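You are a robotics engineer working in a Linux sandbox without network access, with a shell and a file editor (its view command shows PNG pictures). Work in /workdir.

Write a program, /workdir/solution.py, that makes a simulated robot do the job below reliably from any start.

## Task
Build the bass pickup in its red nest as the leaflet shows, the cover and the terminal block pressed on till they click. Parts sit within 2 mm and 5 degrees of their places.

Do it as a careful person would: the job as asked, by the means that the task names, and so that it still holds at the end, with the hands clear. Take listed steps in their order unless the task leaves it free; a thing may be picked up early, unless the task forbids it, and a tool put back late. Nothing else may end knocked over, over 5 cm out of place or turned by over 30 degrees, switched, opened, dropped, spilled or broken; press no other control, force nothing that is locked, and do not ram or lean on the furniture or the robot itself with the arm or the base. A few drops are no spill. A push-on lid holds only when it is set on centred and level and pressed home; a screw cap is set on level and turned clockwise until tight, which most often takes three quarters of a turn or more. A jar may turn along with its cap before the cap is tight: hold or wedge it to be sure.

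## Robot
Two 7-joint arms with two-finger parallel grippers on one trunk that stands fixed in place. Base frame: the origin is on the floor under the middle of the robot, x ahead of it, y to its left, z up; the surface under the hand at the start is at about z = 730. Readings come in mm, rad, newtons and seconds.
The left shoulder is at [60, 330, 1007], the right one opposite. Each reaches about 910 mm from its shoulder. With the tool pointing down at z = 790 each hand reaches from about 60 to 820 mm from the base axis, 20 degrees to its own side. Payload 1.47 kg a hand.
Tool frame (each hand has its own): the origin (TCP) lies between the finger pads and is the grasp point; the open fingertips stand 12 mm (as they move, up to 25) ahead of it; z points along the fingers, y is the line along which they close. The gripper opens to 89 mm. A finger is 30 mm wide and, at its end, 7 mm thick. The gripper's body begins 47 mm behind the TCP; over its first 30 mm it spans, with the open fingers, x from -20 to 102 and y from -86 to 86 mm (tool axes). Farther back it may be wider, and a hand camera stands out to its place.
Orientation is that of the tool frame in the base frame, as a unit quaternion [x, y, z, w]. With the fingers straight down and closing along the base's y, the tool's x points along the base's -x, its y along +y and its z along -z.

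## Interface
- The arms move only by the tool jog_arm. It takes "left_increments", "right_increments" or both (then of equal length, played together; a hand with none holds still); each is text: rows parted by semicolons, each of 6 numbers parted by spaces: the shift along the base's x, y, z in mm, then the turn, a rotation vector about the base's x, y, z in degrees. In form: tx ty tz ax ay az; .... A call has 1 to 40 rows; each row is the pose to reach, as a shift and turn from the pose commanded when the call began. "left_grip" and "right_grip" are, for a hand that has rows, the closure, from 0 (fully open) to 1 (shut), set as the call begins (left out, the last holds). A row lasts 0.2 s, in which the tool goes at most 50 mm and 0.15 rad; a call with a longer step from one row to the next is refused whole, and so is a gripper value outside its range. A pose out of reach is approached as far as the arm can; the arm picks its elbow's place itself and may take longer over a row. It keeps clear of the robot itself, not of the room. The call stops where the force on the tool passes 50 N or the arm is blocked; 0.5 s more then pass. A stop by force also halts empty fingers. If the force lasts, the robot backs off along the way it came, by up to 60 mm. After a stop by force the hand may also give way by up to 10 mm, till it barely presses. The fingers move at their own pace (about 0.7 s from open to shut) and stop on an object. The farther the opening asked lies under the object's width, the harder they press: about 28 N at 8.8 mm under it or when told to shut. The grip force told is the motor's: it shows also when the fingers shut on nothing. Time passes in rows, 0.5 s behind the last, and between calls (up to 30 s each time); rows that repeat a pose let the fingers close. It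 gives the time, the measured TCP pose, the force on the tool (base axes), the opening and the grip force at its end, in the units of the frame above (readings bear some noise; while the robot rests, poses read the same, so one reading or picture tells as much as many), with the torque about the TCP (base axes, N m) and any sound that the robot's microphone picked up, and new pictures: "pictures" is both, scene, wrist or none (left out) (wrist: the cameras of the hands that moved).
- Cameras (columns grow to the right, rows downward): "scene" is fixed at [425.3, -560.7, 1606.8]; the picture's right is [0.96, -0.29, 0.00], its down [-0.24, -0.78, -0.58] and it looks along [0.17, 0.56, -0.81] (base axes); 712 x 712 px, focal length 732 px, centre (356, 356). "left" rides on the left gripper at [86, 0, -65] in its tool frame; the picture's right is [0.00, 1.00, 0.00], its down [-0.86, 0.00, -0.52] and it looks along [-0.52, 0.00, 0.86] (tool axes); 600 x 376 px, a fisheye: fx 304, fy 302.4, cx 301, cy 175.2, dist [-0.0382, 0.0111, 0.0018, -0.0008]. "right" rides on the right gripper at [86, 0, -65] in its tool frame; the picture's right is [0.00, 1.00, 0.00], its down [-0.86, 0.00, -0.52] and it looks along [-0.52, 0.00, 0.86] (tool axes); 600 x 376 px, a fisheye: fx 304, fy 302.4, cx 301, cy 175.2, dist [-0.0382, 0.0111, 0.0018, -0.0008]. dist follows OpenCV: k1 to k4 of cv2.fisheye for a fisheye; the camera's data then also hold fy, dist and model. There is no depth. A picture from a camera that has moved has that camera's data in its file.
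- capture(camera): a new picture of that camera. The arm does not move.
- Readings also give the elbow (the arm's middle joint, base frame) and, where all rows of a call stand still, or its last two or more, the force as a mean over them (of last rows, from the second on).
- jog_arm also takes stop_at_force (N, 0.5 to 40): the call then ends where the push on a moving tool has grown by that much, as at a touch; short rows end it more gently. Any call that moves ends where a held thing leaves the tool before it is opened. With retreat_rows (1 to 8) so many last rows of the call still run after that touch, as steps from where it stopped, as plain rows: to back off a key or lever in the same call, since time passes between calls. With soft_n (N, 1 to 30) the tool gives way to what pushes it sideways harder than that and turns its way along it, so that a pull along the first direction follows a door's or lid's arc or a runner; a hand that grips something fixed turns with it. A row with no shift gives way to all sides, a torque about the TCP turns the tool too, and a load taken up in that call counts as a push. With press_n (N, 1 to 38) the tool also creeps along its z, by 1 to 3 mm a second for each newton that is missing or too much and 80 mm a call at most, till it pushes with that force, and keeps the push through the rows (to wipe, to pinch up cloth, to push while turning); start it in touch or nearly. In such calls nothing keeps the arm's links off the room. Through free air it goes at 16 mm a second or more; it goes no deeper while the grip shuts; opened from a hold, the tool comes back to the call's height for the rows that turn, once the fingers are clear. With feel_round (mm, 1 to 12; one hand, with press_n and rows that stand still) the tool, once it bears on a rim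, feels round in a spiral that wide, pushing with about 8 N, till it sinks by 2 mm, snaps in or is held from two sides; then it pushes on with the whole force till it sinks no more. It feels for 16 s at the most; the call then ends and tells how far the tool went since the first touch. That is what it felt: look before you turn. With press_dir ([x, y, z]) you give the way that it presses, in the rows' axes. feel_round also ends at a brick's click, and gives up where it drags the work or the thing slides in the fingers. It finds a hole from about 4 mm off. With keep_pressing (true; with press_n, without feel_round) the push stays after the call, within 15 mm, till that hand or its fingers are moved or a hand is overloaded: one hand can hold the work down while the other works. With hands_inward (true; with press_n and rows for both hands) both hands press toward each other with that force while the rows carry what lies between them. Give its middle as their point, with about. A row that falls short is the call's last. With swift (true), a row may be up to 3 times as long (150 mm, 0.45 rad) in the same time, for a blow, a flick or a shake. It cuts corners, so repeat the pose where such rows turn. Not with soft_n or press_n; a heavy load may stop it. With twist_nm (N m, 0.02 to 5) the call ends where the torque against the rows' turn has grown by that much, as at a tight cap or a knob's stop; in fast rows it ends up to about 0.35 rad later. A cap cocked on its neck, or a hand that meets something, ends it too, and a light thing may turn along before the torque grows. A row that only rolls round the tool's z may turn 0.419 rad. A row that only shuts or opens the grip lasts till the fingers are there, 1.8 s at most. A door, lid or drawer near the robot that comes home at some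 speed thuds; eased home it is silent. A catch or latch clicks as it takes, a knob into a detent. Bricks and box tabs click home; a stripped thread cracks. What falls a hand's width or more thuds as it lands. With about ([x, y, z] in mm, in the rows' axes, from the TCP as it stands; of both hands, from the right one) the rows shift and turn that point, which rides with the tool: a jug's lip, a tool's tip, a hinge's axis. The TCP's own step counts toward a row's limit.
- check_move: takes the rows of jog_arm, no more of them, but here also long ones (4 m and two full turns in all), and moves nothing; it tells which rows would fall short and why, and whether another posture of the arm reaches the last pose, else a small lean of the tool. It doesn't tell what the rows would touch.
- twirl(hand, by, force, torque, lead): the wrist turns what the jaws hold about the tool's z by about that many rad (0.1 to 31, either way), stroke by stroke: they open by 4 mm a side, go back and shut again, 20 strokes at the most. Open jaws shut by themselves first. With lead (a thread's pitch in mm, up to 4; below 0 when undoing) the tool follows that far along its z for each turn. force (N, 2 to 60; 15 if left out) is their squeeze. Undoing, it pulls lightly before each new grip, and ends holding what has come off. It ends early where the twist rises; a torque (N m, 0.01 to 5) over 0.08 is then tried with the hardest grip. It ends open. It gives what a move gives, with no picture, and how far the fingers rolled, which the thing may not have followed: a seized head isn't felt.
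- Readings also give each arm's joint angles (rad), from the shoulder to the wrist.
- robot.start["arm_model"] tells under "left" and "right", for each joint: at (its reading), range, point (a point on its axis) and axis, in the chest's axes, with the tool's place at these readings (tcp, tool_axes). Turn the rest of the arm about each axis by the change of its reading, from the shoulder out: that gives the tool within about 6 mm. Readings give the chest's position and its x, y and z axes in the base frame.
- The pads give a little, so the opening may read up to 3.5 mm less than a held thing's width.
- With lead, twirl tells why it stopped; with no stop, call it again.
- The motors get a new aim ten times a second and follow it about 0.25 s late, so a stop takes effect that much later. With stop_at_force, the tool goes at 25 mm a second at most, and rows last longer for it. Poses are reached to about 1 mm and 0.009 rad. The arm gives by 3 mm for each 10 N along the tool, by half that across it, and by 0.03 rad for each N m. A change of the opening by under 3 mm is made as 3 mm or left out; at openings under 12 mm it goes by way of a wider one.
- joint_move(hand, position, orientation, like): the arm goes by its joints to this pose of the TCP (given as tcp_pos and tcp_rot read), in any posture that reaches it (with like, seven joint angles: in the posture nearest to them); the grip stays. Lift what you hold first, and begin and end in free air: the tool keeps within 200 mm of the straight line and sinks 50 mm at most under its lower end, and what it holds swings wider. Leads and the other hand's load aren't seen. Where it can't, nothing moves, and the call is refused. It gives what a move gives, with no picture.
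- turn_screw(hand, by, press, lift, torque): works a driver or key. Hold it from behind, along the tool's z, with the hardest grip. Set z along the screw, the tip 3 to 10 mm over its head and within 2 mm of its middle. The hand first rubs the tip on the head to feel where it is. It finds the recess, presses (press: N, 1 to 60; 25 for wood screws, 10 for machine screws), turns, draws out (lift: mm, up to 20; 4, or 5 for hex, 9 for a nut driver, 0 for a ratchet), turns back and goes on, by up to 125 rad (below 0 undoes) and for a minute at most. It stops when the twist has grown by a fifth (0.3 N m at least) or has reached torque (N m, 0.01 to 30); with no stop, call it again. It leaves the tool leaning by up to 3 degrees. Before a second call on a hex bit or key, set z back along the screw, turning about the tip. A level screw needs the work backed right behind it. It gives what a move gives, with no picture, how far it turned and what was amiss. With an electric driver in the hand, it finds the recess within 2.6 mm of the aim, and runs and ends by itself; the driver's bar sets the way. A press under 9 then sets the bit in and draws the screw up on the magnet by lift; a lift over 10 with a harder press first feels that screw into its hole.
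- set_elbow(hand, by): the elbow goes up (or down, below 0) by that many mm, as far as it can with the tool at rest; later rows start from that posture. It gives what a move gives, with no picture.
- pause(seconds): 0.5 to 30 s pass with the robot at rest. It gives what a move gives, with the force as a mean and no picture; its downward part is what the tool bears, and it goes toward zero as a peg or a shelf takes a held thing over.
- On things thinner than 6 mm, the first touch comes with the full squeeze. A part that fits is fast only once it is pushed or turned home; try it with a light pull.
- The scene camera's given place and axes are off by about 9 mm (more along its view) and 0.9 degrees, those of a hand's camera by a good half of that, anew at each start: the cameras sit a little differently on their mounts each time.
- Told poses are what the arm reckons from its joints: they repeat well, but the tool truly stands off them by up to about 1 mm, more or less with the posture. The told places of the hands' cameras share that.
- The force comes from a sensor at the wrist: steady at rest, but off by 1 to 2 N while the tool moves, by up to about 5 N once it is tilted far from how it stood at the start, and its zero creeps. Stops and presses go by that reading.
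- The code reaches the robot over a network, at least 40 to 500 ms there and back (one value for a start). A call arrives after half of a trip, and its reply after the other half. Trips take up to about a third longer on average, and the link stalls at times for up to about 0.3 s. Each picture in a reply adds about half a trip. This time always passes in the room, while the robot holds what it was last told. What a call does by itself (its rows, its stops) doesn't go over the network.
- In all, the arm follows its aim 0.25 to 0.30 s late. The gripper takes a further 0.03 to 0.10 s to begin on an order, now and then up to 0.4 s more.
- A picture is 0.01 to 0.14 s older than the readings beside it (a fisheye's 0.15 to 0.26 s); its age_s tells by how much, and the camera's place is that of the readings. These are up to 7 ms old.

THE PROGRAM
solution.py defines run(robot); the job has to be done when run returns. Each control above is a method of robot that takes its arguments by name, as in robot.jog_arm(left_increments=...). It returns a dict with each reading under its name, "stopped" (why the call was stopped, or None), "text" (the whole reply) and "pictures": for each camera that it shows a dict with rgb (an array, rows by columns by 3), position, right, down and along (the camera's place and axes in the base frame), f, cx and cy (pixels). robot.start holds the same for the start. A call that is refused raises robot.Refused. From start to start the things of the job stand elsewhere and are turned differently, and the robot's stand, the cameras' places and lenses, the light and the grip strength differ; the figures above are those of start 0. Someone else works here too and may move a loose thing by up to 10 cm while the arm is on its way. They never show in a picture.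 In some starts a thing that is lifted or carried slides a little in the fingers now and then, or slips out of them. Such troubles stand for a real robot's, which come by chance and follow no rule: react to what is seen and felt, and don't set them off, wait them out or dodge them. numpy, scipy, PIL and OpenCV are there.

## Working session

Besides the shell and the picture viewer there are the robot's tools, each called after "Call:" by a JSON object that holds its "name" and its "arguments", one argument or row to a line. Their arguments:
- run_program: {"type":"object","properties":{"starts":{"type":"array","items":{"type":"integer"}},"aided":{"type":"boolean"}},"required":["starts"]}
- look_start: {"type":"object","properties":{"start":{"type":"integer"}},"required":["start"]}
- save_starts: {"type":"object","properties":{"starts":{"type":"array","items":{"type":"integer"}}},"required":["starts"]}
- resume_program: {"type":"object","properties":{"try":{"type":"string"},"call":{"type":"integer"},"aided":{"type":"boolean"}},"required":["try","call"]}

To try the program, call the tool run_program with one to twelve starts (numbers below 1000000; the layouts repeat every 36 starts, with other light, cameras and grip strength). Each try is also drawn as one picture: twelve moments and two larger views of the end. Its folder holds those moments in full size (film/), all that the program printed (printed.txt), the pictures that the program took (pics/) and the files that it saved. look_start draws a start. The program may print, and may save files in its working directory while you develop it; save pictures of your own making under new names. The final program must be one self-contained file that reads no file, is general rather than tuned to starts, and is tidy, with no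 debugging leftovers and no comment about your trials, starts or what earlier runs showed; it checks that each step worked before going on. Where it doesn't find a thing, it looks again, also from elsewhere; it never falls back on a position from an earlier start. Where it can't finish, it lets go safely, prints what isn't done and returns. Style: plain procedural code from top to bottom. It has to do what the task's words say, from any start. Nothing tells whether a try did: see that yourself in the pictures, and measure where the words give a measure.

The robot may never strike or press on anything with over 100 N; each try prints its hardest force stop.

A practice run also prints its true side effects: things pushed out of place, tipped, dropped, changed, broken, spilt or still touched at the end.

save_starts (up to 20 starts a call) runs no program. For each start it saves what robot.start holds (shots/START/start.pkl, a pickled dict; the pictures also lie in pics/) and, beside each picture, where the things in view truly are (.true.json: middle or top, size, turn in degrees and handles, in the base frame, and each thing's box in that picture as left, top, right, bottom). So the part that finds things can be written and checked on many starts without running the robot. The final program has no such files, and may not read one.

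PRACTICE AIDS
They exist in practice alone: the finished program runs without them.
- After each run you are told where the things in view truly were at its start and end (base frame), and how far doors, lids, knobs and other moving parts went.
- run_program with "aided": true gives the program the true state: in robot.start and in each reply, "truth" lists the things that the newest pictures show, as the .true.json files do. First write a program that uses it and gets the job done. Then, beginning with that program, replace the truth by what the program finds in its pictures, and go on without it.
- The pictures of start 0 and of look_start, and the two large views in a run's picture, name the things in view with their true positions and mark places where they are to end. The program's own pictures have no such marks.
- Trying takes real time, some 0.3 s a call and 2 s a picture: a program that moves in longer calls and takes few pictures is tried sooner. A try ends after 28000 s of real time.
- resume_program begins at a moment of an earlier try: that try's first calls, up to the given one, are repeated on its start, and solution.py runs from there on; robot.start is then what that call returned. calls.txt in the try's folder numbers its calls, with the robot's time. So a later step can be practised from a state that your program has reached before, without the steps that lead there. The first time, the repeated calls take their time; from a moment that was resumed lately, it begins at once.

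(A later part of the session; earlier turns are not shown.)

```bash
cd /workdir; sed -n 1,340p src/d_vision.py
```

```text
# ---------------------------------------------------------------- colours

# log(red / green) and log(blue / green), counted from those of the mat
COLOURS = {"mat": (0, 0), "wood": (0.57, -0.33), "grey": (0.43, -0.01), "green": (-0.07, -0.35),
           "cream": (0.47, -0.17), "orange": (0.95, -0.52), "red": (1.38, -0.14)}
USUAL_SHARE = {"baseplate": 0.5, "spacer": 0.55, "magnet": 0.55, "cream": 0.85, "black": 0.55,
               "pole": 0.5, "cover": 0.65, "block": 0.6}
COLOUR_OF = {"baseplate": "green", "spacer": "wood", "magnet": "grey", "cream": "cream orange",
             "black": "grey orange", "pole": "grey", "cover": "grey", "block": "orange"}


def chroma(rgb):
    logs = np.log(cv2.GaussianBlur(rgb.astype(np.float32), (0, 0), 0.7) + 8)
    return logs[..., [0, 2]] - logs[..., 1:2]


def mat_tint(views):
    """The mat's colour as this camera sees it."""
    values = np.concatenate([chroma(view["rgb"])[::3, ::3].reshape(-1, 2) for view in views])
    tint = np.array([-0.42, 0.0])
    for radius in (0.25, 0.15, 0.1):
        tint = np.median(values[np.linalg.norm(values - tint, axis=1) < radius], 0)
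    return tint


def colour_map(view, colours):
    """For each pixel, how surely it has one of these colours."""
    if "colours" not in view:
        values = chroma(view["rgb"]) - arms[view["hand"]]["tint"].astype(np.float32)
        misses = np.array([np.sum((values - np.float32(centre)) ** 2, -1) for centre in COLOURS.values()])
        weights = np.exp((misses.min(0) - misses) / (2 * 0.07 ** 2))
        view["colours"] = dict(zip(COLOURS, np.uint8(255 * weights / weights.sum(0))))
    maps, names = view["colours"], colours.split()
    kindred = np.float32(0.6 * (names[0] in ("wood", "grey"))) * maps["cream"]
    return sum((maps[name] for name in names), kindred) / np.float32(255)


# ---------------------------------------------------------------- fitting edge models to pictures

def view_tool(view):
    return frame(arms[view["hand"]]["offset"]) @ view["told"]


def camera(view):
    return view_tool(view) @ arms[view["hand"]]["mount"]


def finger_shadows(width, grow=1.5):
    """Boxes, in the tool's frame, for what of the gripper can hide a thing from its camera."""
    tip, gap = fingertip(width), max(width / 2 - 7, min(width / 2 - 0.75, 5))
    boxes = [box(0, 0, -90, -55, 60, 150)]
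    for s in (1, -1):
        boxes += [box(0, s * (width / 2 + 3.8 + grow / 2), tip - 18, tip + grow, 30 + 2 * grow, 7.6 + 2 * grow),
                  box(0, s * (width / 2 + 6.3 + grow / 2), tip - 42, tip - 15, 30 + 2 * grow, 12.6 + 2 * grow),
                  box(0, s * (gap + 23), tip - 90, tip - 38, 40, 46)]
    return boxes


def finger_edges(width):
    tip, half = fingertip(width), width / 2
    return np.vstack([piece for s in (1, -1) for piece in (
        edge((15, s * (half + 7.6), tip - 15), (15, s * (half + 7.6), tip - 4), X, X, 1),
        edge((13.5, s * (half + 2.5), tip), (13.5, s * (half + 5.2), tip), X, X, 0.4),
        edge((-10, s * half, tip - 1.8), (10, s * half, tip - 1.8), X, X, 1.5),
        edge((-14.75, s * half, tip - 20), (-14.75, s * half, tip - 6), X, X, 1.5))])


def edge_places(model, pose):
    """Places and directions of a model's samples, for a pose in the camera's frame."""
    points, tangents = carry(pose, model[:, :3]), model[:, 3:6] @ pose[:3, :3].T
    return points + model[:, 12:] * unit(np.cross(tangents, points)), tangents


def in_picture(view, points):
    pixels = to_pixels(view, points)
    height, width = view["rgb"].shape[:2]
    return ((pixels > 4) & (pixels < (width - 5, height - 5))).all(-1) & (unit(points)[..., 2] > 0.53)


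def visible_edges(view, model, pose, boxes, outline=False):
    """The samples that show in a view; with outline, only those on the thing's silhouette."""
    points, _ = edge_places(model, pose)
    facing = np.sum(model[:, 6:12].reshape(-1, 2, 3) @ pose[:3, :3].T * -unit(points)[:, None], -1)
    shown = (facing.max(1) > 0.05) & in_picture(view, points) & ~hidden(np.zeros(3), points, boxes)
    return model[shown & (facing.min(1) < 0.1)] if outline else model[shown]


def edge_normals(view, model, pose):
    """The samples' pixels, and the unit normals of their edges there, pointing out of the thing."""
    points, tangents = edge_places(model, pose)
    pixels = to_pixels(view, points)
    along = unit(to_pixels(view, points + 0.1 * tangents) - pixels)
    normals = np.stack([-along[:, 1], along[:, 0]], 1)
    outward = (model[:, 6:9] + model[:, 9:12]) @ pose[:3, :3].T + points - carry(pose, model[:, :3])
    signs = np.sum((to_pixels(view, points + 0.1 * outward) - pixels) * normals, 1)
    return pixels, np.where(signs[:, None] < 0, -normals, normals)


def seek_edges(view, model, pose, reach, colour):
    """Where the picture's edge lies nearest to each sample: pixels, normals and weights.

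    With a colour, the edge sought is where that colour ends."""
    pixels, normals = edge_normals(view, model, pose)
    steps = np.arange(-reach - 2.5, reach + 2.51, 0.5)
    sideways = np.arange(-1.5, 1.6)[:, None] * (normals[:, None, ::-1] * (1, -1))
    grid = (pixels[:, None] + steps[:, None] * normals[:, None])[:, :, None] + sideways[:, None]
    profile = sample(view["light"] if colour is None else colour_map(view, colour), grid).mean(2)
    slope = 2 * ndimage.gaussian_filter1d(profile, 1.3, axis=1, order=1, mode="nearest")
    if colour is None:
        slope = np.linalg.norm(slope, axis=2)
        strength = 116 * slope / (profile.mean(2) + 0.004) ** 0.55
    else:
        slope = np.maximum(-slope, 0)
        strength = 70 * slope
    peaks = (slope >= np.roll(slope, -1, 1)) & (slope > np.roll(slope, 1, 1)) & (np.abs(steps) <= reach + 0.25)
    merit = np.where(peaks, strength / (strength + 10) * np.exp(-(steps / reach) ** 2), 0)
    rows, best = np.arange(len(model)), np.clip(merit.argmax(1), 1, len(steps) - 2)
    before, at, after = (slope[rows, best + k] for k in (-1, 0, 1))
    found = steps[best] + 0.5 * np.clip(0.5 * (before - after) / (before - 2 * at + after - 1e-12), -0.5, 0.5)
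    power = np.where(merit.max(1) > 0, strength[rows, best] ** 2, 0)
    return pixels + found[:, None] * normals, normals, power / (power + 36)


def solve(scene, spread, reaches, colour=None, start=None):
    """The numbers that lay a scene's models on their pictures' edges, and the share of edges met.

    scene(numbers) lists (view, model, pose, hiding boxes), the last two in the camera's frame.
    Each number is expected within its spread of zero."""
    spread = np.asarray(spread, float)
    numbers, free = np.zeros(len(spread)) if start is None else start.copy(), np.flatnonzero(spread)
    for reach in reaches:
        items = scene(numbers)
        models = [visible_edges(view, model, pose, boxes, colour is not None) for view, model, pose, boxes in items]
        if sum(map(len, models)) < 8:
            return numbers, 0.0
        found = [seek_edges(item[0], model, item[2], reach, colour) for item, model in zip(items, models)]
        targets, normals, weights = (np.concatenate(parts) for parts in zip(*found))
        trials = [numbers] + [numbers + 1e-3 * np.eye(len(spread))[k] for k in free]
        pixels = np.array([np.concatenate([to_pixels(item[0], edge_places(model, item[2])[0])
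                                           for item, model in zip(scene(trial), models)]) for trial in trials])
        misses = np.sum((pixels - targets) * normals, -1)
        slopes, step = (misses[1:] - misses[0]).T / 1e-3, np.zeros(len(free))
        for k in range(8):
            trust = weights / (1 + ((misses[0] + slopes @ step) / max(0.3, 0.6 * reach / (1 + k))) ** 2)
            step = -np.linalg.solve(slopes.T @ (slopes * trust[:, None]) + np.diag(spread[free] ** -2.0),
                                    slopes.T @ (trust * misses[0]) + numbers[free] / spread[free] ** 2)
        numbers[free] += step
    return numbers, float(np.mean(weights * np.exp(-((misses[0] + slopes @ step) / 0.8) ** 2)))


def fit(views, model, pose, spread, reaches=(3, 2, 1.5), colour=None, hiders=(), start=None):
    """A model's pose, refined on pictures within the spread (mm, degrees, own axes), and the share of edges met."""
    backs = [inverse(camera(view)) for view in views]
    boxes = [moved(back @ view_tool(view), finger_shadows(view["width"])) + moved(back, hiders)
             for view, back in zip(views, backs)]
    if start is not None:
        step = inverse(pose) @ start
        start = np.r_[step[:3, 3], turn_between(frame(), step)]

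    def scene(six):
        trial = pose @ nudge(six)
        return [(view, model, back @ trial, hiding) for view, back, hiding in zip(views, backs, boxes)]

    numbers, share = solve(scene, spread, reaches, colour, start)
    return pose @ nudge(numbers), share


# ---------------------------------------------------------------- searching the bench by colour

def level_grid(region, level, step):
    """Points over a region (x from, x to, y from, y to)."""
    xs, ys = np.meshgrid(np.arange(*region[:2], step), np.arange(*region[2:], step), indexing="ij")
    return np.stack([xs, ys, np.full(xs.shape, level)], -1).astype(np.float32)


def open_pixels(view, known):
    """For each pixel, whether it shows something else than the fingers and the known boxes."""
    clear = np.zeros(view["rgb"].shape[:2], np.uint8)
    cv2.circle(clear, (int(view["cx"]), int(view["cy"])), int(view["fx"]), 1, -1)
    clear[[0, 1, -2, -1]] = clear[:, [0, 1, -2, -1]] = 0
    boxes = moved(view_tool(view), finger_shadows(view["width"], 2.0)) + list(known)
    for centre, half in moved(inverse(camera(view)), boxes):
        for outline in to_pixels(view, carry(centre, CUBE_FACES * half)):
            cv2.fillPoly(clear, [outline.round().astype(np.int32)], 0)
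    return clear.astype(np.float32)


def plan_view(views, colour, grid, known=()):
    """The share of a colour at each point of a grid, over all views, and how well each point is seen."""
    total, seen = np.zeros(grid.shape[:2], np.float32), np.zeros(grid.shape[:2], np.float32)
    for view in views:
        back = inverse(camera(view)).astype(np.float32)
        points = np.float32(grid) @ back[:3, :3].T + back[:3, 3]
        clear = open_pixels(view, known)
        both = sample(np.dstack([clear, clear * colour_map(view, colour)]), to_pixels(view, points))
        weight = (300 * float(camera(view)[2, 3] - grid[0, 0, 2]) / np.einsum("ijk,ijk->ij", points, points)) ** 2
        seen += weight * both[..., 0]
        total += weight * both[..., 1]
    return total / (seen + 1e-3), seen


def stencil(length, width, yaw, step):
    """A kernel that rewards a colour inside a footprint, and counts it against the bands around it."""
    radius = int((np.hypot(length, width) / 2 + 12) / step)
    xs, ys = np.mgrid[-radius:radius + 1, -radius:radius + 1] * step
    along, across = np.abs(carry(turn(Z, -yaw), np.stack([xs, ys, 0 * xs], -1))[..., :2]).transpose(2, 0, 1)
    if length == width:
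        along = across = np.hypot(xs, ys)
    gap = 2.0 + 0.06 * width
    beyond, beside = along - length / 2, across - width / 2
    inside = (beyond <= -1) & (beside <= -1)
    sides = (beside > gap) & (beside <= gap + 4) & ((length == width) | (beyond < 0))
    ends = (beyond > gap) & (beyond <= gap + 4) & ((length == width) | (beside < 0))
    return np.float32(inside / inside.sum() - 0.7 * sides / sides.sum() - 0.6 * ends / ends.sum())


def match(views, colour, footprint, grid, count=1, known=(), allowed=True):
    """The best places on a grid for a footprint of that colour: a list of (score, frame)."""
    length, width = footprint
    share, _ = plan_view(views, colour, grid, known)
    best, yaws = np.full(share.shape, -9, np.float32), np.zeros(share.shape, np.float32)
    for yaw in [0] if length == width else np.arange(0, 180, 7.5 if length > 3 * width else 15):
        score = cv2.filter2D(share, -1, stencil(length, width, yaw, grid[1, 0, 0] - grid[0, 0, 0]),
                             borderType=cv2.BORDER_CONSTANT)
        yaws[score > best] = yaw
        best = np.maximum(best, score)
    best, found = np.where(allowed, best, -9), []
    for _ in range(count):
        i, j = np.unravel_index(best.argmax(), best.shape)
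        found.append((float(best[i, j]), frame(grid[i, j]) @ turn(Z, yaws[i, j])))
        near = np.s_[max(i - 80, 0):i + 80, max(j - 80, 0):j + 80]
        local = np.abs(carry(inverse(found[-1][1]), grid[near]))
        best[near][(local[..., 0] < 0.5 * length + 6) & (local[..., 1] < 0.5 * width + 6)] = -9
    return found


# ---------------------------------------------------------------- the cameras, the nest and its surroundings

WORK, TABLE = (310, 960, -640, 620), 730.0


def rough_nest(views):
    score, pose = match(views, "red", (176, 90), level_grid(WORK, TABLE + MAT_HEIGHT + NEST_HEIGHT, 3.0))[0]
    return pose if score > 0.5 else None


def rough_mount(views):
    """The shift of a camera on its mount that lays the open fingers' edges on those in its pictures."""
    shade = np.mean([np.log(view["light"].mean(2) + 0.01) for view in views], 0)
    contrast = np.hypot(*np.gradient(cv2.GaussianBlur(shade, (0, 0), 1.2)))
    across, along = np.arange(-13.5, 14, 0.75), np.arange(-24, 25, 1.5)
    shifts = np.array(list(product(across, across, along)), np.float32)
    points = np.float32(carry(inverse(MOUNT), finger_edges(views[0]["width"])[::3, :3]))
    return shifts[np.sqrt(sample(contrast, to_pixels(views[0], points - shifts[:, None]))).mean(1).argmax()]


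def calibrate(hand, views, nest):
    """Fit a camera's mount to its own fingers and to the nest in its last two views. Returns the nest and the share met."""
    def unpack(numbers):
        return MOUNT @ nudge(numbers[:6]), nest @ nudge(np.r_[numbers[6:9], 0, 0, numbers[9]])

    def scene(numbers, model):
        mount, pose = unpack(numbers)
        back = inverse(mount)
        items = [(view, model, back @ inverse(view["told"]) @ pose, moved(back, finger_shadows(view["width"], 4)))
                 for view in views]
        return items + [(view, finger_edges(view["width"]), back, []) for view in views if model is not body]

    body = np.vstack([rim(0, 0, -1.9, 176, 90, 6, step=4), rim(0, 0, -NEST_HEIGHT, 176, 90, 6, face=-Z, step=4)])
    numbers, views = np.r_[rough_mount(views), np.zeros(7)], views[-2:]
    numbers, _ = solve(lambda trial: scene(trial, body), [0, 0, 0, 0, 0, 0, 9, 9, 0, 4], (16, 12, 8, 5, 3), "red", numbers)
    arms[hand]["mount"], nest = unpack(numbers)
    label = level_grid((66, 84, -43, -36), 0, 1.0)
    nest = min([nest, nest @ turn(Z, 180)], key=lambda pose: plan_view(views, "red", carry(pose, label))[0].mean())
    nest = nest @ shift(2)
    starts = [np.r_[numbers[:6], x, y, 0, 0] for x, y in ((0, 0), (2, 0), (-2, 0), (0, 2), (0, -2))]
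    numbers, share = max((solve(lambda trial: scene(trial, EDGES["nest"]), [4, 4, 7, 0.6, 0.6, 0.6, 9, 9, 3, 4],
                                (4, 4, 3, 3, 2, 1.5, 1.5), start=start) for start in starts), key=lambda result: result[1])
    arms[hand]["mount"], nest = unpack(numbers)
    return nest, share


def rectangle_box(points, low, high, grow):
    (x, y), (length, width), yaw = cv2.minAreaRect(points[:, :2].astype(np.float32))
    return shift(x, y, (low + high) / 2) @ turn(Z, yaw), np.array([length + grow, width + grow, high - low]) / 2


def patches(mask, least):
    """The connected patches of a mask with at least that many points, the largest first."""
    _, labels, stats, _ = cv2.connectedComponentsWithStats(mask.astype(np.uint8))
    areas = stats[1:, cv2.CC_STAT_AREA]
    return [labels == k + 1 for k in np.argsort(-areas) if areas[k] >= least]


def on_mat(points, margin=0.0):
    centre, half = bench["mat"]
    return (np.abs(carry(inverse(centre), points))[..., :2] < half[:2] - margin).all(-1)


def over_nest(points, margin=0.0):
    return (np.abs(carry(inverse(bench["nest"]), points) + 2 * X)[..., :2] < (88 + margin, 45 + margin)).all(-1)


def floor_under(points):
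    return bench["nest"][2, 3] - NEST_HEIGHT - MAT_HEIGHT * ~on_mat(points)


def bare_around(points):
    """How far (mm) the mat was seen to be bare around points."""
    return sample(bench["bare"], (points[..., 1::-1] - (WORK[2], WORK[0])) / 2)


def map_bench(views):
    """Find the mat, its bare places and the leaflet that stands on it."""
    level = bench["nest"][2, 3] - NEST_HEIGHT
    grid = level_grid(WORK, level, 2.0)
    share, seen = plan_view(views, "mat", grid)
    mat = grid[patches(ndimage.binary_opening(share > 0.5, iterations=2), 1)[0]]
    bench["mat"] = rectangle_box(mat, level - MAT_HEIGHT, level, 4)
    bench["floors"] = [box(650, 0, level - 200, level - MAT_HEIGHT, 1400, 2400), rectangle_box(mat, level - MAT_HEIGHT, level, 11)]
    bench["bare"] = np.float32(2 * ndimage.distance_transform_edt(share > 0.6))
    bench["leaflet"], bench["racks"] = [], []
    behind = (share < 0.5) & (seen > 0.02) & (grid[..., 0] > bench["nest"][0, 3] + 70) & on_mat(grid)
    for sheet in patches(cv2.morphologyEx(behind.astype(np.uint8), cv2.MORPH_OPEN, np.ones((45, 45))), 1)[:1]:
        foot = grid[sheet][grid[sheet][:, 0] < grid[sheet][:, 0].min() + 25]
        bench["leaflet"].append((shift(foot[:, 0].min() - 2, (foot[:, 1].max() + foot[:, 1].min()) / 2, level)
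                                 @ turn(Y, 30) @ shift(60, 0, 170), np.array([60, np.ptp(foot[:, 1]) / 2 + 4, 170])))


def map_racks(views):
    """Find the low wooden racks and rests on the mat."""
    level = bench["nest"][2, 3] - NEST_HEIGHT
    grid = level_grid(WORK, level + REST_HEIGHT, 2.0)
    share, _ = plan_view(views, "wood", grid, known_boxes(1.5))
    wood = ndimage.binary_closing((share > 0.45) & on_mat(grid, 25), iterations=2)
    bench["racks"] = [rectangle_box(grid[patch], level, level + REST_HEIGHT, 4) for patch in patches(wood, 8)]
```

```bash
cd /workdir; sed -n 341,660p src/d_vision.py
```

```text
# ---------------------------------------------------------------- finding the parts

def known_boxes(grow, but=None, with_nest=True):
    """Boxes for the leaflet, the nest and the larger parts, except the part at that pose."""
    boxes = bench["leaflet"] + (assembly() if with_nest else [])
    for kind in loose.keys() - {"pole"}:
        boxes += [solid for pose in others(kind, but) for solid in moved(pose, SOLIDS[kind])]
    return moved(frame(), boxes, grow)


def around(pose, reach):
    x, y = pose[:2, 3]
    return x - reach, min(x + reach, WORK[1]), y - reach, y + reach


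def look_alikes(kind, but=None):
    """Boxes for the known things on and around the nest that could be mistaken for a part."""
    colours = set(COLOUR_OF[kind].split())
    boxes = moved(bench["nest"], SOLIDS["nest"][1:] + [box(75, -39.5, 0, 0.2, 22, 8)], 1.0) if "grey" in colours else []
    for name in fitted:
        if colours & set(COLOUR_OF[kind_of(name)].split()):
            boxes += moved(pose_in_nest(name), SOLIDS[kind_of(name)], 1.0)
    return boxes + known_boxes(2.5, but, False)


def floors_for(kind, on_nest):
    """What a part may lie on: its height, and a test for places over it."""
    long, nest = SIZE[kind][0] > 70, bench["nest"]
    mat = nest[2, 3] - NEST_HEIGHT
    floors = [(mat, lambda grid: on_mat(grid, -60 if long else -5) & ~over_nest(grid))]
    if kind in BARS:
        floors.append((mat + REST_HEIGHT, on_mat))
    else:
        floors.append((mat - MAT_HEIGHT, lambda grid: ~on_mat(grid, -40 if long else 1)))
    if on_nest:
        tops = {0} | {round((inverse(nest) @ pose_in_nest(name))[2, 3] + SIZE[kind_of(name)][2] / 2) for name in fitted}
        floors += [(nest[2, 3] + top, lambda grid: over_nest(grid, 6)) for top in tops]
    return floors


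def candidates(views, kind, region, count, but=None, on_nest=False):
    """Rough poses, with their scores and the best first, at which the views may show a part."""
    length, width, height = SIZE[kind]
    ways = {"pole": [(0, (9, 9), 22), (90, (22, 7), 7)], "block": [(90, (15, 22), 12)]}.get(
        kind, [(0, (length, width), height)])
    found, kept, known = [], [], look_alikes(kind, but) if on_nest else known_boxes(2.5, but)
    for (floor, over), (roll, footprint, top) in product(floors_for(kind, on_nest), ways):
        grid = level_grid(region, floor + top, 2.5 if length > 70 else 1.5)
        allowed = over(grid)
        for score, pose in match(views, COLOUR_OF[kind], footprint, grid, count, known, allowed) if allowed.any() else ():
            found.append((score, pose @ shift(z=half_height(kind, turn(Y, roll)) - top) @ turn(Y, roll)))
    for score, pose in sorted(found, key=lambda item: -item[0]):
        if all(np.linalg.norm((pose - other)[:2, 3]) > (20 if roll_of(pose) else 13) for _, other in kept):
            kept.append((score, pose))
    return kept[:count]


def upright_spread(pose, sideways, up, tip, spin):
    """Spreads for a fit, in the axes of a part as it lies."""
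    axes = np.abs(lying(pose)[:3, :3]).round()
    return np.r_[(sideways, sideways, up) @ axes, (tip, tip, spin) @ axes]


def slid_to(view, pose, level):
    """The pose at another height that a view shows at the same place."""
    way = pose[:3, 3] - camera(view)[:3, 3]
    return frame(way * (level - pose[2, 3]) / way[2]) @ pose


def laid_flat(view, kind, pose):
    """The pose that a view shows at the same place, lying flat on the table, the mat or a rest, whichever is nearest."""
    rest, sizes = resting(kind, pose)
    flat = frame(pose[:3, 3]) @ turn(Z, heading(rest[:3, 1]) - 90) @ lying(pose)
    levels = bench["nest"][2, 3] - NEST_HEIGHT + sizes[2] / 2 + np.array([-MAT_HEIGHT, 0, REST_HEIGHT])
    return slid_to(view, flat, levels[np.abs(levels - pose[2, 3]).argmin()])


def face_marks(view, pose, side):
    """How grey (screws) and how dark (socket) the middle of the block's upper (1) or lower (-1) face looks."""
    ys = np.arange(-8, 8.1, 0.5)
    strips = np.array([[(x, y, 7.5 * side) for y in ys] for x in (0, -4.6, 4.6)])
    pixels = to_pixels(view, carry(inverse(camera(view)) @ pose, strips))
    redness, light = sample(chroma(view["rgb"])[..., 0], pixels), sample(view["light"][..., 0], pixels)
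    grey = np.median(redness[1:]) - np.percentile(redness[0], 25)
    dark = 1 - np.median(light[0]) / np.median(light[1:])
    return grey, dark


def refine_block(views, rough, outlined, edged):
    """Tell a standing block from a lying one by its upper face, and a lying one's screws from its socket."""
    view, (x, y, _) = views[0], rough[:3, 3]
    floors = {float(floor_under(np.array([x + dx, y + dy, 0]))) for dx in (-12, 12) for dy in (-12, 12)}
    fits = {}
    for roll in (0, 90):
        ways = [slid_to(view, frame(rough[:3, 3]) @ turn(Z, heading(rough[:3, 1]) + spin) @ turn(Y, roll),
                        floor + half_height("block", turn(Y, roll))) for floor in floors for spin in (0, 45, 90, 135)]
        fits[roll] = max((edged(way, outlined(way, 0.5, 0), 0.7, 0.3) for way in ways), key=lambda result: result[1])
    grey, dark = face_marks(view, fits[0][0], 1)
    if fits[0][1] > 0.7 * fits[90][1] and (grey > 0.2 or dark > 0.5):
        return fits[0][0] @ turn(Y, 0 if grey > 0.2 and dark < 0.75 else 180), fits[0][1]
    pose, share = fits[90]
    toward = unit(camera(view)[:3, 3] - pose[:3, 3]) @ pose[:3, 2]
    screws = face_marks(view, pose, np.sign(toward))[0] > 0.08 if abs(toward) > 0.42 else None
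    backward = pose[:3, 2] @ rough[:3, 2] < 0 if screws is None else screws != (toward > 0)
    return (pose @ turn(X, 180) if backward else pose), share


def carve(views, kind, rough):
    """A frame along the body that all views show in a slim part's colour near a rough pose, or None."""
    length, width, _ = SIZE[kind]
    reach, step = np.array([length / 2 + 25, width / 2 + 20, 32]), 1.5 if length < 70 else 2.0
    grid = np.stack(np.meshgrid(*[np.arange(-half, half, step) for half in reach], indexing="ij"), -1)
    points = carry(rough, grid.reshape(-1, 3))
    votes, solids = np.zeros(len(points)), moved(frame(), assembly()[:1] + known_boxes(0, None, False), -1)
    for view in views:
        clear = open_pixels(view, look_alikes(kind))
        pixels = to_pixels(view, carry(inverse(camera(view)), points))
        shown = (sample(clear, pixels) > 0.9) & ~hidden(camera(view)[:3, 3], points, solids)
        votes += shown * np.where(sample(colour_map(view, COLOUR_OF[kind]), pixels) > 0.4, 1, -9)
    labels, count = ndimage.label(votes.reshape(grid.shape[:3]) >= 2)
    if not count:
        return None
    body = points[labels.ravel() == 1 + np.bincount(labels.ravel())[1:].argmax()]
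    axis = rough[:3, 0]
    for _ in range(3):
        along = (body - body.mean(0)) @ axis
        axis = unit(along @ (body - body.mean(0)))
    middle = body.mean(0) + axis * np.mean(np.percentile(along, (1, 99)))
    return frame(middle) @ turn(Z, heading(axis)) @ turn(Y, -np.degrees(np.arcsin(axis[2])))


def refine_tumbled(views, kind, rough, hiders):
    """The pose of a slim part that may lean, or lie on its side, and the share of its edges met."""
    body = carve(views, kind, rough)
    if body is None:
        return rough, 0.0
    spread, banks = [5, 3, 3, 15, 5, 5], range(-30, 31 if kind == "spacer" else 121, 30)
    starts = [fit(views, OUTLINES[kind], body @ shift(along) @ turn(X, bank), spread, (6, 4, 3, 2), COLOUR_OF[kind], hiders)[0]
              for bank in banks for along in (0, -7, 7)]
    pose, share = max((fit(views, EDGES[kind], start, spread, (3, 2, 1.5, 1.5), None, hiders) for start in starts),
                      key=lambda result: result[1])
    return max((pose @ turn(X, bank) for bank in range(0, 360, 90 if kind == "spacer" else 180)), key=lambda way: way[2, 2]), share


def refine(views, kind, rough, but=None, fallen=False):
    """The pose of a loose part from a rough one, and the share of its edges that the views bear out.

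    A small part, or one on its side, keeps about its height and its slope unless it may have fallen."""
    hiders = [solid for solid in known_boxes(0, but) if np.linalg.norm(solid[0][:3, 3] - rough[:3, 3]) < 170]
    views = sorted(views, key=lambda view: np.linalg.norm(camera(view)[:3, 3] - rough[:3, 3]))
    views = [view for view in views if in_picture(view, carry(inverse(camera(view)), rough[:3, 3]))][:3] or views[:1]
    scale = 300 / np.linalg.norm(camera(views[0])[:3, 3] - rough[:3, 3])
    disc = kind == "pole" and not roll_of(rough)

    def outlined(pose, up, tip):
        reaches = [max(reach * scale, 2.5) for reach in (7, 5, 3, 2, 1)[0 if SIZE[kind][0] > 70 else 1:]]
        return fit(views, OUTLINES["disc" if disc else kind], pose, upright_spread(pose, 5, up, tip, 0 if disc else 15),
                   reaches, COLOUR_OF[kind], hiders)[0]

    def edged(pose, start, up, tip):
        return fit(views, OUTLINES["disc"] if disc else EDGES[kind], pose,
                   upright_spread(pose, 4, up, tip, 0 if disc else 15), (max(1.2 * scale, 3), 3, 2, 1.5, 1.5),
                   None, hiders, start)

    if kind == "block":
        return refine_block(views, rough, outlined, edged)
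    if fallen and is_slim(kind):
        pose, share = refine_tumbled(views, kind, rough, moved(frame(), hiders, -0.7))
    elif SIZE[kind][0] < 70 or on_side(rough):
        pose, share = edged(rough, outlined(rough, 5 * fallen, 0), 5 * fallen, 0)
        if not fallen:
            return pose, share
    else:
        level, free = outlined(rough, 0, 0), outlined(rough, 6, 5)
        half = free @ nudge(np.r_[0, 0, 0, turn_between(frame(), inverse(free) @ level) / 2])
        flips = [frame(), turn(Z, 180)] if kind == "baseplate" else [frame()]
        starts = (level, free, half, outlined(slid_to(views[0], level, level[2, 3] + 10), 6, 5))
        pose, _ = max((edged(rough @ flip, start @ flip, 6, 8) for start in starts for flip in flips),
                      key=lambda result: result[1])
        pose, share = edged(pose, None, 6, 8)
    flat, flat_share = edged(laid_flat(views[0], kind, pose), None, 0, 0)
    return (flat if flat_share > 0.77 * share and abs(flat[2, 3] - pose[2, 3]) < 3.5 else pose), share


def colour_share(view, kind, pose):
    """How much of a part's upper face shows its colour."""
    rest, (length, width, height) = resting(kind, pose)
    spots = np.stack(np.meshgrid(*[np.linspace(-0.3, 0.3, 7) * side for side in (length, width)], [height / 2]), -1)
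    points = carry(inverse(camera(view)) @ rest, spots.reshape(-1, 3))
    return float(np.mean(sample(colour_map(view, COLOUR_OF[kind]), to_pixels(view, points)) * in_picture(view, points)))


def judge(views, kind, rough, but=None, fallen=False):
    """How well views bear out a part near a rough pose (about 1 if they do), and its refined pose."""
    pose, share = refine(views, kind, rough, but, fallen)
    return share * min(max(colour_share(view, kind, pose) for view in views) / 0.4, 1) / USUAL_SHARE[kind], pose


def is_new(kind, pose, but=None):
    """Whether a pose is apart from those of the loose parts of its kind that are known already."""
    return all(np.linalg.norm((pose - other)[:2, 3]) > (15 if roll_of(pose) or roll_of(other) else 9)
               for other in others(kind, but))


def examine(view, kind, guess):
    """The pose of a part that is thought to lie at a guess, from one close view; None if it doesn't show."""
    results = [judge([view], kind, guess, guess)]
    if results[0][0] < 0.85:
        results += [judge([view], kind, pose, guess)
                    for score, pose in candidates([view], kind, around(guess, 130), 3 if kind == "pole" else 1, guess)
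                    if score > 0.3 and is_new(kind, pose, guess)]
    merit, pose = max(results, key=lambda result: result[0])
    return pose if merit > 0.55 else None


def map_poles(views, region, least):
    """Add the poles that the views show in a region to the list of loose ones."""
    poles = loose.setdefault("pole", [])
    wanted = sum(kind_of(name) == "pole" for name in SEATS if name not in fitted)
    for score, pose in candidates(views, "pole", region, wanted) if wanted else ():
        if score > least and all(np.linalg.norm((pose - other)[:2, 3]) > (20 if roll_of(pose) or roll_of(other) else 13)
                                 for other in poles):
            poles.append(pose)


def map_parts(views):
    """Find all the parts that are not in yet, the most telling ones first."""
    loose.clear()
    for kind in ("baseplate", "block", "cream", "cover", "magnet", "spacer", "black"):
        wanted = sum(kind_of(name) == kind for name in SEATS if name not in fitted)
        found = [pose for score, pose in candidates(views, kind, WORK, wanted) if score > 0.25] if wanted else []
        loose[kind] = [refine(views, kind, pose)[0] for pose in found]
    map_racks(views)
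    map_poles(views, WORK, 0.45)


# ---------------------------------------------------------------- the held part and its seat

def sight_assembly(view, hiders):
    """What a view adds to the known place of the nest and all in it, as a frame to put in front of their poses."""
    pieces = [EDGES["nest"]]
    for name in fitted:
        if kind_of(name) != "pole":
            pose, model = inverse(bench["nest"]) @ pose_in_nest(name), EDGES[kind_of(name)].copy()
            model[:, :3] = carry(pose, model[:, :3])
            model[:, 3:12] = (model[:, 3:12].reshape(-1, 3) @ pose[:3, :3].T).reshape(-1, 9)
            pieces.append(model)
    nest, share = fit([view], np.vstack(pieces), bench["nest"], [2, 2, 2, 0.4, 0.4, 0.6], (7, 5, 3, 2, 1.5),
                      hiders=hiders + moved(frame(), assembly(), -0.4))
    return nest @ inverse(bench["nest"]), share


def sight_seat(view, name, hiders):
    """A part's seat as a view shows it, measured on the part that guides it."""
    mend, _ = sight_assembly(view, hiders)
    if name == "baseplate":
        return mend @ seat_of(name)
    guide = "baseplate" if kind_of(name) != "pole" else "cream bobbin" if SEATS[name][1, 3] > 0 else "black bobbin"
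    pose, _ = fit([view], EDGES[kind_of(guide)], mend @ pose_in_nest(guide), [0.3, 0.3, 0.2, 0.05, 0.05, 0.2], (2, 1.5, 1.5),
                  hiders=hiders + moved(mend, assembly(), -0.4))
    return pose @ (SEATS[name] if guide == "baseplate" else inverse(SEATS[guide]) @ SEATS[name])


def sight_held(view, kind, grasped):
    """A held part's pose in the tool's frame, and the share of its edges met. It may have slid since it was grasped."""
    spread = {"pole": [2, 0.4, 0.5, 0.2, 0.5, 0], "block": [1, 0.4, 0.7, 0.2, 0.5, 1]}.get(
        kind, [1, 0.4, 0.5, 1, 0.5, 1] if kind in BARS else [2, 0.4, 1.5, 0.7, 1.5, 1])
    pads = shift(z=fingertip(view["width"]) - 3)

    def slid(x, z, angle):
        prior = view_tool(view) @ pads @ shift(x, 0, z) @ turn(Y, angle) @ inverse(pads) @ grasped
        if kind in BARS:
            prior, _ = fit([view], EDGES[kind], prior, [4, 0, 0.4, 0, 1, 0], (18, 10, 6, 3), COLOUR_OF[kind] + " orange")
        pose, share = fit([view], EDGES[kind], prior, spread, (6, 4, 3, 2, 1.5, 1.5)[2 * (kind in BARS):])
        return inverse(view_tool(view)) @ pose, share

    pose, share = slid(0, 0, 0)
    if kind not in BARS and share < 0.8 * USUAL_SHARE[kind]:
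        steps = (product(range(-12, 13, 3), (-2, 0, 2), range(-12, 13, 4)) if SIZE[kind][0] > 70
                 else product((-6, -3, 0, 3, 6), (-2, 0, 2), (0,)))
        far, far_share = max((slid(*step) for step in steps), key=lambda result: result[1])
        if far_share > share + 0.3 * USUAL_SHARE[kind]:
            return far, far_share
    return pose, share


def aligned(view, name):
    """A view with its camera's place mended so that it shows a part's seat where that is known to be."""
    mend = seat_of(name) @ inverse(sight_seat(view, name, moved(seat_of(name), SOLIDS[kind_of(name)], 1.0)))
    return {**view, "told": frame(-arms[view["hand"]]["offset"]) @ mend @ view_tool(view)}


def is_tipped(view, pose):
    """Whether a view along a spacer shows it broader than its top, as one that is tipped about its length is."""
    strips = np.array([[(x, side * 4.4, 2) for x in range(-24, 25, 3)] for side in (1, -1)])
    return sample(colour_map(view, "wood"), to_pixels(view, carry(inverse(camera(view)) @ pose, strips))).mean(1).max() > 0.75


def sight_fitted(views, name):
    """Where a part that has been let go stands, in its seat's frame, and the share of its edges met."""
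    kind, seat, hiders = kind_of(name), seat_of(name), moved(frame(), assembly(), -0.4)
    views = [aligned(view, name) for view in views]
    model = OUTLINES["disc"] if kind == "pole" else EDGES[kind]
    spread = {"pole": [0.3, 0.3, 5, 0, 0, 0], "spacer": [4, 2, 3, 1, 3, 3], "magnet": [4, 2, 3, 8, 3, 3]}.get(kind, [0.7, 0.7, 4, 1, 3, 1])
    starts = [raised(seat, height) for height in np.arange(0, ENTRY[kind] + 1, 2.0)]
    if kind in BARS:
        starts = [fit(views, OUTLINES[kind], start, spread, (18, 10, 5, 3), COLOUR_OF[kind], hiders)[0] for start in starts]
    pose, share = max((fit(views, model, seat, spread, (4, 3, 2, 1.5, 1.5), None, hiders, start) for start in starts),
                      key=lambda result: result[1])
    share *= min(max(colour_share(view, kind, pose) for view in views) / 0.4, 1)
    return inverse(seat) @ pose @ turn(X, 45 * (kind == "spacer" and is_tipped(views[0], pose))), share
```

```bash
cd /workdir; cat src/e_planning.py
```

```text
# ---------------------------------------------------------------- planning a move

# How far the fingertips may reach down a part's side, the deepest first.
DEPTHS = {"baseplate": (4.2,), "spacer": (2.8, 4.5), "magnet": (2.8, 4.5), "cream": (10, 7, 4.5),
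          "black": (10, 7, 4.5), "pole": (8.2, 12, 16), "cover": (14, 9), "block": (10.5, 8.5, 6.5),
          "pair of pins": (11,)}
SEAT_TILTS = (0, 7, 14, 20, 26, 33, -7, -14)
TILTS = SEAT_TILTS + (40, 46, -20, -27)
FLIP_TILTS = (48, 52, 56, -22, -26, -30, -34)
TOPPLING = 52    # tipped about its length by this much, a slim part falls onto its face when it is let go


def may_fall_short(kind):
    """How far short of their depth the floor may stop the fingertips."""
    return 2.4 if kind == "baseplate" else 0.8


def snug_opening(width):
    return max(width + 4.5, 12.5)


def grasps(kind, pose, tilts, crosswise=False):
    """The ways to hold a part that lies as in this pose: costs, tool frames in the part's frame, and its width.

    A positive tilt leans the hand so that its camera rises."""
    rest = inverse(lying(pose)) @ turn(Z, 90 * crosswise)
    length, width, height = np.abs(rest[:3, :3].T) @ SIZE[kind]
    face = np.stack(np.meshgrid(np.arange(0.5 - length / 2, length / 2), [0],
                                np.arange(0.25 - height / 2, height / 2, 0.5)), -1).reshape(-1, 3)
    if kind == "pole":
        face = face[np.abs(face[:, 2 if roll_of(pose) else 0]) < 1.3]
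    offsets = np.arange(-16, 17, 8) if length > 30 else np.arange(-12, 13, 4) if crosswise and length < 10 else np.arange(-8, 9, 4) if length < 10 else np.arange(-14, 15, 2)
    found = []
    for tilt in tilts:
        slope = abs(np.sin(np.radians(tilt)))
        for depth in (d for d in DEPTHS[kind] if d < height):
            anchor = min(15, 0.4 * depth / max(slope, 1e-3))
            for offset in offsets:
                hold = (shift(offset, 0, height / 2 - depth + anchor * slope) @ turn(Y, tilt) @ DOWN
                        @ shift(np.sign(tilt) * (15 - anchor), 0, -fingertip(width)))
                on_pad = carry(inverse(hold), face)
                on_pad = (np.abs(on_pad[:, 0]) < 15) & (on_pad[:, 2] < fingertip(width))
                if on_pad.sum() >= 16:
                    cost = (60 / on_pad.sum() + abs(face[on_pad, 0].mean()) / 6 + abs(offset) / 20
                            + (tilt / 12) ** 2 * (1 if tilt > 0 else 2))
                    found += [(cost, rest @ hold), (cost, rest @ turn(Z, 180) @ hold)]
    return np.array([cost for cost, _ in found]), np.array([hold for _, hold in found]), width


def take_cost(hand, takes):
    """Strain, turning from where the hand is, and a penalty near grasps that have failed."""
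    def angle_from(other):
        return np.degrees(np.arccos(np.clip((np.sum(takes[..., :3, :3] * other[:3, :3], (-1, -2)) - 1) / 2, -1, 1)))

    cost = np.maximum(strain(hand, takes), strain(hand, raised(takes, 40)))
    cost = cost + angle_from(tool(hand)) / 200 + (0 if hand == session.get("hand") else 0.6)
    for failed in session["failed"]:
        near = np.linalg.norm(takes[..., :3, 3] - failed[:3, 3], axis=-1) + angle_from(failed)
        cost = cost + 6 * np.exp(-near / 8)
    return cost


def best_move(kind, pose, ways, goals, goal_costs, slide, skew=0):
    """The cheapest way for one hand to take a part and let it go at most `slide` above one of the goals.

    With a skew, the jaws come down at that angle to the part and turn it as they shut."""
    costs, holds, width = ways
    rest, squared = obstacles(but=pose), pose @ turn(Z, skew)
    best = {"cost": np.inf}
    if not len(goals) or (skew and lift_needed(raised(squared, 2)[None], SOLIDS[kind], rest[2:])[0] > 0):
        return best
    wide = width / np.cos(np.radians(skew)) + 36 * abs(np.tan(np.radians(skew))) + 10
    openings = (min(wide, FULL_OPEN),) * 2 if skew else (wide, snug_opening(width))
    spins = spins_of(kind)[:12] if kind == "pole" and not roll_of(pose) else np.array([frame()])
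    takes = (squared @ spins)[None] @ holds[:, None]
    take_costs = np.array([take_cost(hand, takes) for hand in HANDS]) + costs[:, None] + abs(skew) / 5
    bounds = take_costs.min(2)
    for h, g in zip(*np.unravel_index(np.argsort(bounds, axis=None), bounds.shape)):
        if bounds[h, g] + goal_costs.min() >= best["cost"]:
            break
        puts = goals @ holds[g]
        put_costs = goal_costs + np.maximum(strain(HANDS[h], puts), strain(HANDS[h], raised(puts, 25)))
        if bounds[h, g] + put_costs.min() >= best["cost"]:
            continue
        lifts = np.array([lift_needed(takes[g], hand_boxes(width, opening), rest[2:]) for opening in openings])
        short = np.maximum(lift_needed(takes[g], hand_boxes(width, width + 2), bench["floors"]) + 0.4, 0)
        options = np.where((lifts < -0.4) & (short <= may_fall_short(kind)),
                           take_costs[h, g] + 2 * short + [[0], [2]], np.inf)
        o, s = np.unravel_index(options.argmin(), options.shape)
        keep = np.flatnonzero(options[o, s] + put_costs < best["cost"])
        if not len(keep):
            continue
        drops = np.maximum(lift_needed(puts[keep], hand_boxes(width, snug_opening(width)), rest) + 0.4, 0)
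        totals = np.where(drops <= slide, options[o, s] + put_costs[keep] + drops * 2 / (slide + 1), np.inf)
        k = totals.argmin()
        if totals[k] < best["cost"]:
            best = {"cost": totals[k], "hand": HANDS[h], "take": takes[g, s], "grasp": holds[g], "width": width,
                    "up": resting(kind, pose)[0][:3, 2], "opening": openings[o], "goal": goals[keep[k]], "drop": drops[k],
                    "seat": False}
    return best


def seat_of(name):
    return (bench["nest"] if name == "baseplate" else pose_in_nest("baseplate")) @ SEATS[name]


def free_spots(name, pose, roll):
    """Poses on the bare mat, with their costs, from which the next move of a part with this roll is easy."""
    kind = kind_of(name)
    level = bench["nest"][2, 3] - NEST_HEIGHT
    rest = obstacles(but=pose)
    points = level_grid((420, 720, -320, 321), level + 4, 10.0).reshape(-1, 3)
    room = np.minimum(gap_to(points, rest[2:]), bare_around(points))
    awkward = np.maximum(45 - room, 0) / 10 + np.hypot(points[:, 0] - 520, points[:, 1] / 2) / 80
    chosen = []
    for k in np.argsort(np.where(room > 20, awkward, np.inf))[:np.sum(room > 20)]:
        if len(chosen) < 40 and all(np.linalg.norm(points[k] - points[j]) > 28 for j in chosen):
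            chosen.append(k)
    rolled = turn(Y, roll)
    goals = np.array([shift(*points[k, :2], level + half_height(kind, rolled)) @ turn(Z, yaw) @ rolled
                      for k in chosen for yaw in range(0, 360, 30)]).reshape(-1, 4, 4)
    seat = seat_of(name)
    hands = HANDS if roll else [min(HANDS, key=lambda hand: np.linalg.norm(to_shoulder(hand, seat @ DOWN)))]
    hold_costs, holds, width = grasps(kind, rolled, (52,) if roll else (0,))
    onward = np.full(len(goals), np.inf)
    for hold in [hold for hold in holds[np.argsort(hold_costs)] if (turn(Y, max(roll - 90, 0)) @ hold)[2, 2] < 0][:2]:
        clear = lift_needed(goals @ hold, hand_boxes(width, width + 14), rest) < 0
        onward = np.minimum(onward, np.where(clear, np.min([strain(hand, goals @ hold) for hand in hands], 0), np.inf))
    corners = corners_of(kind) @ goals[:, :3, :3].transpose(0, 2, 1) + goals[:, None, :3, 3]
    free = (bare_around(corners).min(1) > 2) & (lift_needed(goals, moved(frame(), SOLIDS[kind][:1], 5), rest[2:]) < 0)
    costs = np.repeat(awkward[chosen], 12) + onward + np.where(free, 0, np.inf)
    return goals[np.isfinite(costs)], costs[np.isfinite(costs)]


def plan_from(name, pose):
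    """The next move for a part: to its seat if a hand can do that well, else to a better pose on the mat."""
    kind, roll = kind_of(name), roll_of(pose)
    if on_side(pose):
        goals, costs = free_spots(name, pose, 0)
        banked = goals @ turn(X, TOPPLING * np.sign(pose[2, 1]))
        banked[:, 2, 3] += [half_height(kind, goal) - SIZE[kind][2] / 2 for goal in banked]
        onward = best_move(kind, pose, grasps(kind, pose, SEAT_TILTS), banked, costs, 2.0)
        return onward if np.isfinite(onward["cost"]) else None
    if roll:
        goals, costs = free_spots(name, pose, roll - 90)
        short = goals @ turn(Y, 12 if kind == "block" else 7)
        short[:, 2, 3] += 1.0
        onward = best_move(kind, pose, grasps(kind, pose, FLIP_TILTS), np.concatenate([goals, short]),
                           np.r_[costs, costs + 2], 3.0 if kind == "block" else 1.5)
        if np.isfinite(onward["cost"]):
            return onward
    else:
        seats = seat_of(name) @ spins_of(kind)
        onward = best_move(kind, pose, grasps(kind, pose, SEAT_TILTS), seats, np.zeros(len(seats)), SLIDE[kind])
        onward["seat"] = True
        if onward["cost"] < 10:
            return onward
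    usual, (goals, costs) = grasps(kind, pose, TILTS), free_spots(name, pose, roll)
    moves = [best_move(kind, pose, usual, goals, costs + 3, 1.0), onward]
    if min(move["cost"] for move in moves) > 15:
        if kind in ("block", *BARS):
            moves.append(best_move(kind, pose, grasps(kind, pose, TILTS, True), goals, costs + 3, 1.0))
        if kind == "baseplate":
            hold_costs, holds, width = grasps("pair of pins", pose, TILTS)
            moves += [best_move(kind, pose, (hold_costs, shift(MIDDLE + end, 0, 10) @ holds, width), goals, costs + 3, 1.0)
                      for end in (PIN, -PIN)]
        if is_slim(kind):
            moves += [best_move(kind, pose, usual, goals, costs + 3, 1.0, skew) for skew in (-15, 15, -30, 30, -45, 45)]
    move = min(moves, key=lambda move: move["cost"])
    return move if np.isfinite(move["cost"]) else None


def plan(name, pose):
    """The next move for a part, or None.

    The jaws can square a slim part that is tipped about its length, but a tipped spacer is best taken by its ends."""
    kind = kind_of(name)
    if not is_slim(kind):
        return plan_from(name, pose)
    rest, _ = resting(kind, pose)
    bank = np.degrees(np.arctan2(rest[2, 1], rest[2, 2]))
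    squared, move = pose @ turn(X, -bank), None
    if abs(bank) > 15:
        move = (best_move(kind, squared, grasps(kind, squared, TILTS, True), *free_spots(name, squared, 0), 1.0)
                if kind == "spacer" else plan_from(name, pose))
    return move if move and np.isfinite(move["cost"]) else plan_from(name, squared)


def plan_aside(name, move, held, origin):
    """A pose on the mat at which a hand can let go of the part that it holds; at worst, the one that it came from."""
    goals, costs = free_spots(name, None, 0)
    goals, costs = np.concatenate([goals, [origin]]), np.r_[costs, 30]
    puts = goals @ inverse(held)
    drops = lift_needed(puts, hand_boxes(move["width"], move["width"] + 12), obstacles())
    return goals[np.argmin(costs + np.minimum(strain(move["hand"], puts), 99) + 10 * np.maximum(drops, 0))]


def plan_drag(kind, pose):
    """A hand, a frame for its shut fingertips on a part, and a level shift that brings the part into the clear."""
    rest = obstacles(but=pose)[2:]
    _, holds, width = grasps(kind, pose, (0,))
    ways = []
    for angle, length in product(range(0, 360, 20), (20, 35, 50, 80)):
        way = length * turn(Z, angle)[:3, 0]
        path = np.array([frame(way * part) @ pose for part in (0.25, 0.5, 0.75, 1)])
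        bumps = lift_needed(path, moved(frame(), SOLIDS[kind][:1], -1), rest)
        cramped = lift_needed(path[-1] @ holds[:1], hand_boxes(width, min(width + 40, FULL_OPEN)), rest)
        falls = on_mat(pose[:3, 3]) and not on_mat(path[-1][:3, 3], 25)
        ways.append((np.maximum(np.r_[bumps, cramped], 0).sum() + 20 * falls + length / 15 + way[0] / 40, way))
    way = min(ways, key=lambda choice: choice[0])[1]
    rested, sizes = resting(kind, pose)
    spots = [carry(rested, sizes * (part, 0, 0.5)) for part in (0, -0.15, 0.15)]
    presses = [(3 * k + tilt / 5, frame(spot) @ turn(Z, yaw) @ turn(Y, tilt) @ DOWN @ shift(15 * np.sign(tilt), 0, -fingertip(0)))
               for k, spot in enumerate(spots) for tilt in (0, 12, 24, 36) for yaw in range(0, 360, 15)]
    costs, presses = map(np.array, zip(*presses))
    blocked = np.maximum(lift_needed(presses, hand_boxes(0, 0), rest + moved(pose, SOLIDS[kind][1:], 1.0)),
                         lift_needed(frame(way) @ presses, hand_boxes(0, 0), rest))
    costs = np.array([take_cost(hand, presses) + strain(hand, frame(way) @ presses) + costs + 10 * np.maximum(blocked, 0)
                      for hand in HANDS])
    h, p = np.unravel_index(costs.argmin(), costs.shape)
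    return (HANDS[h], presses[p], way) if np.isfinite(costs[h, p]) else None
```

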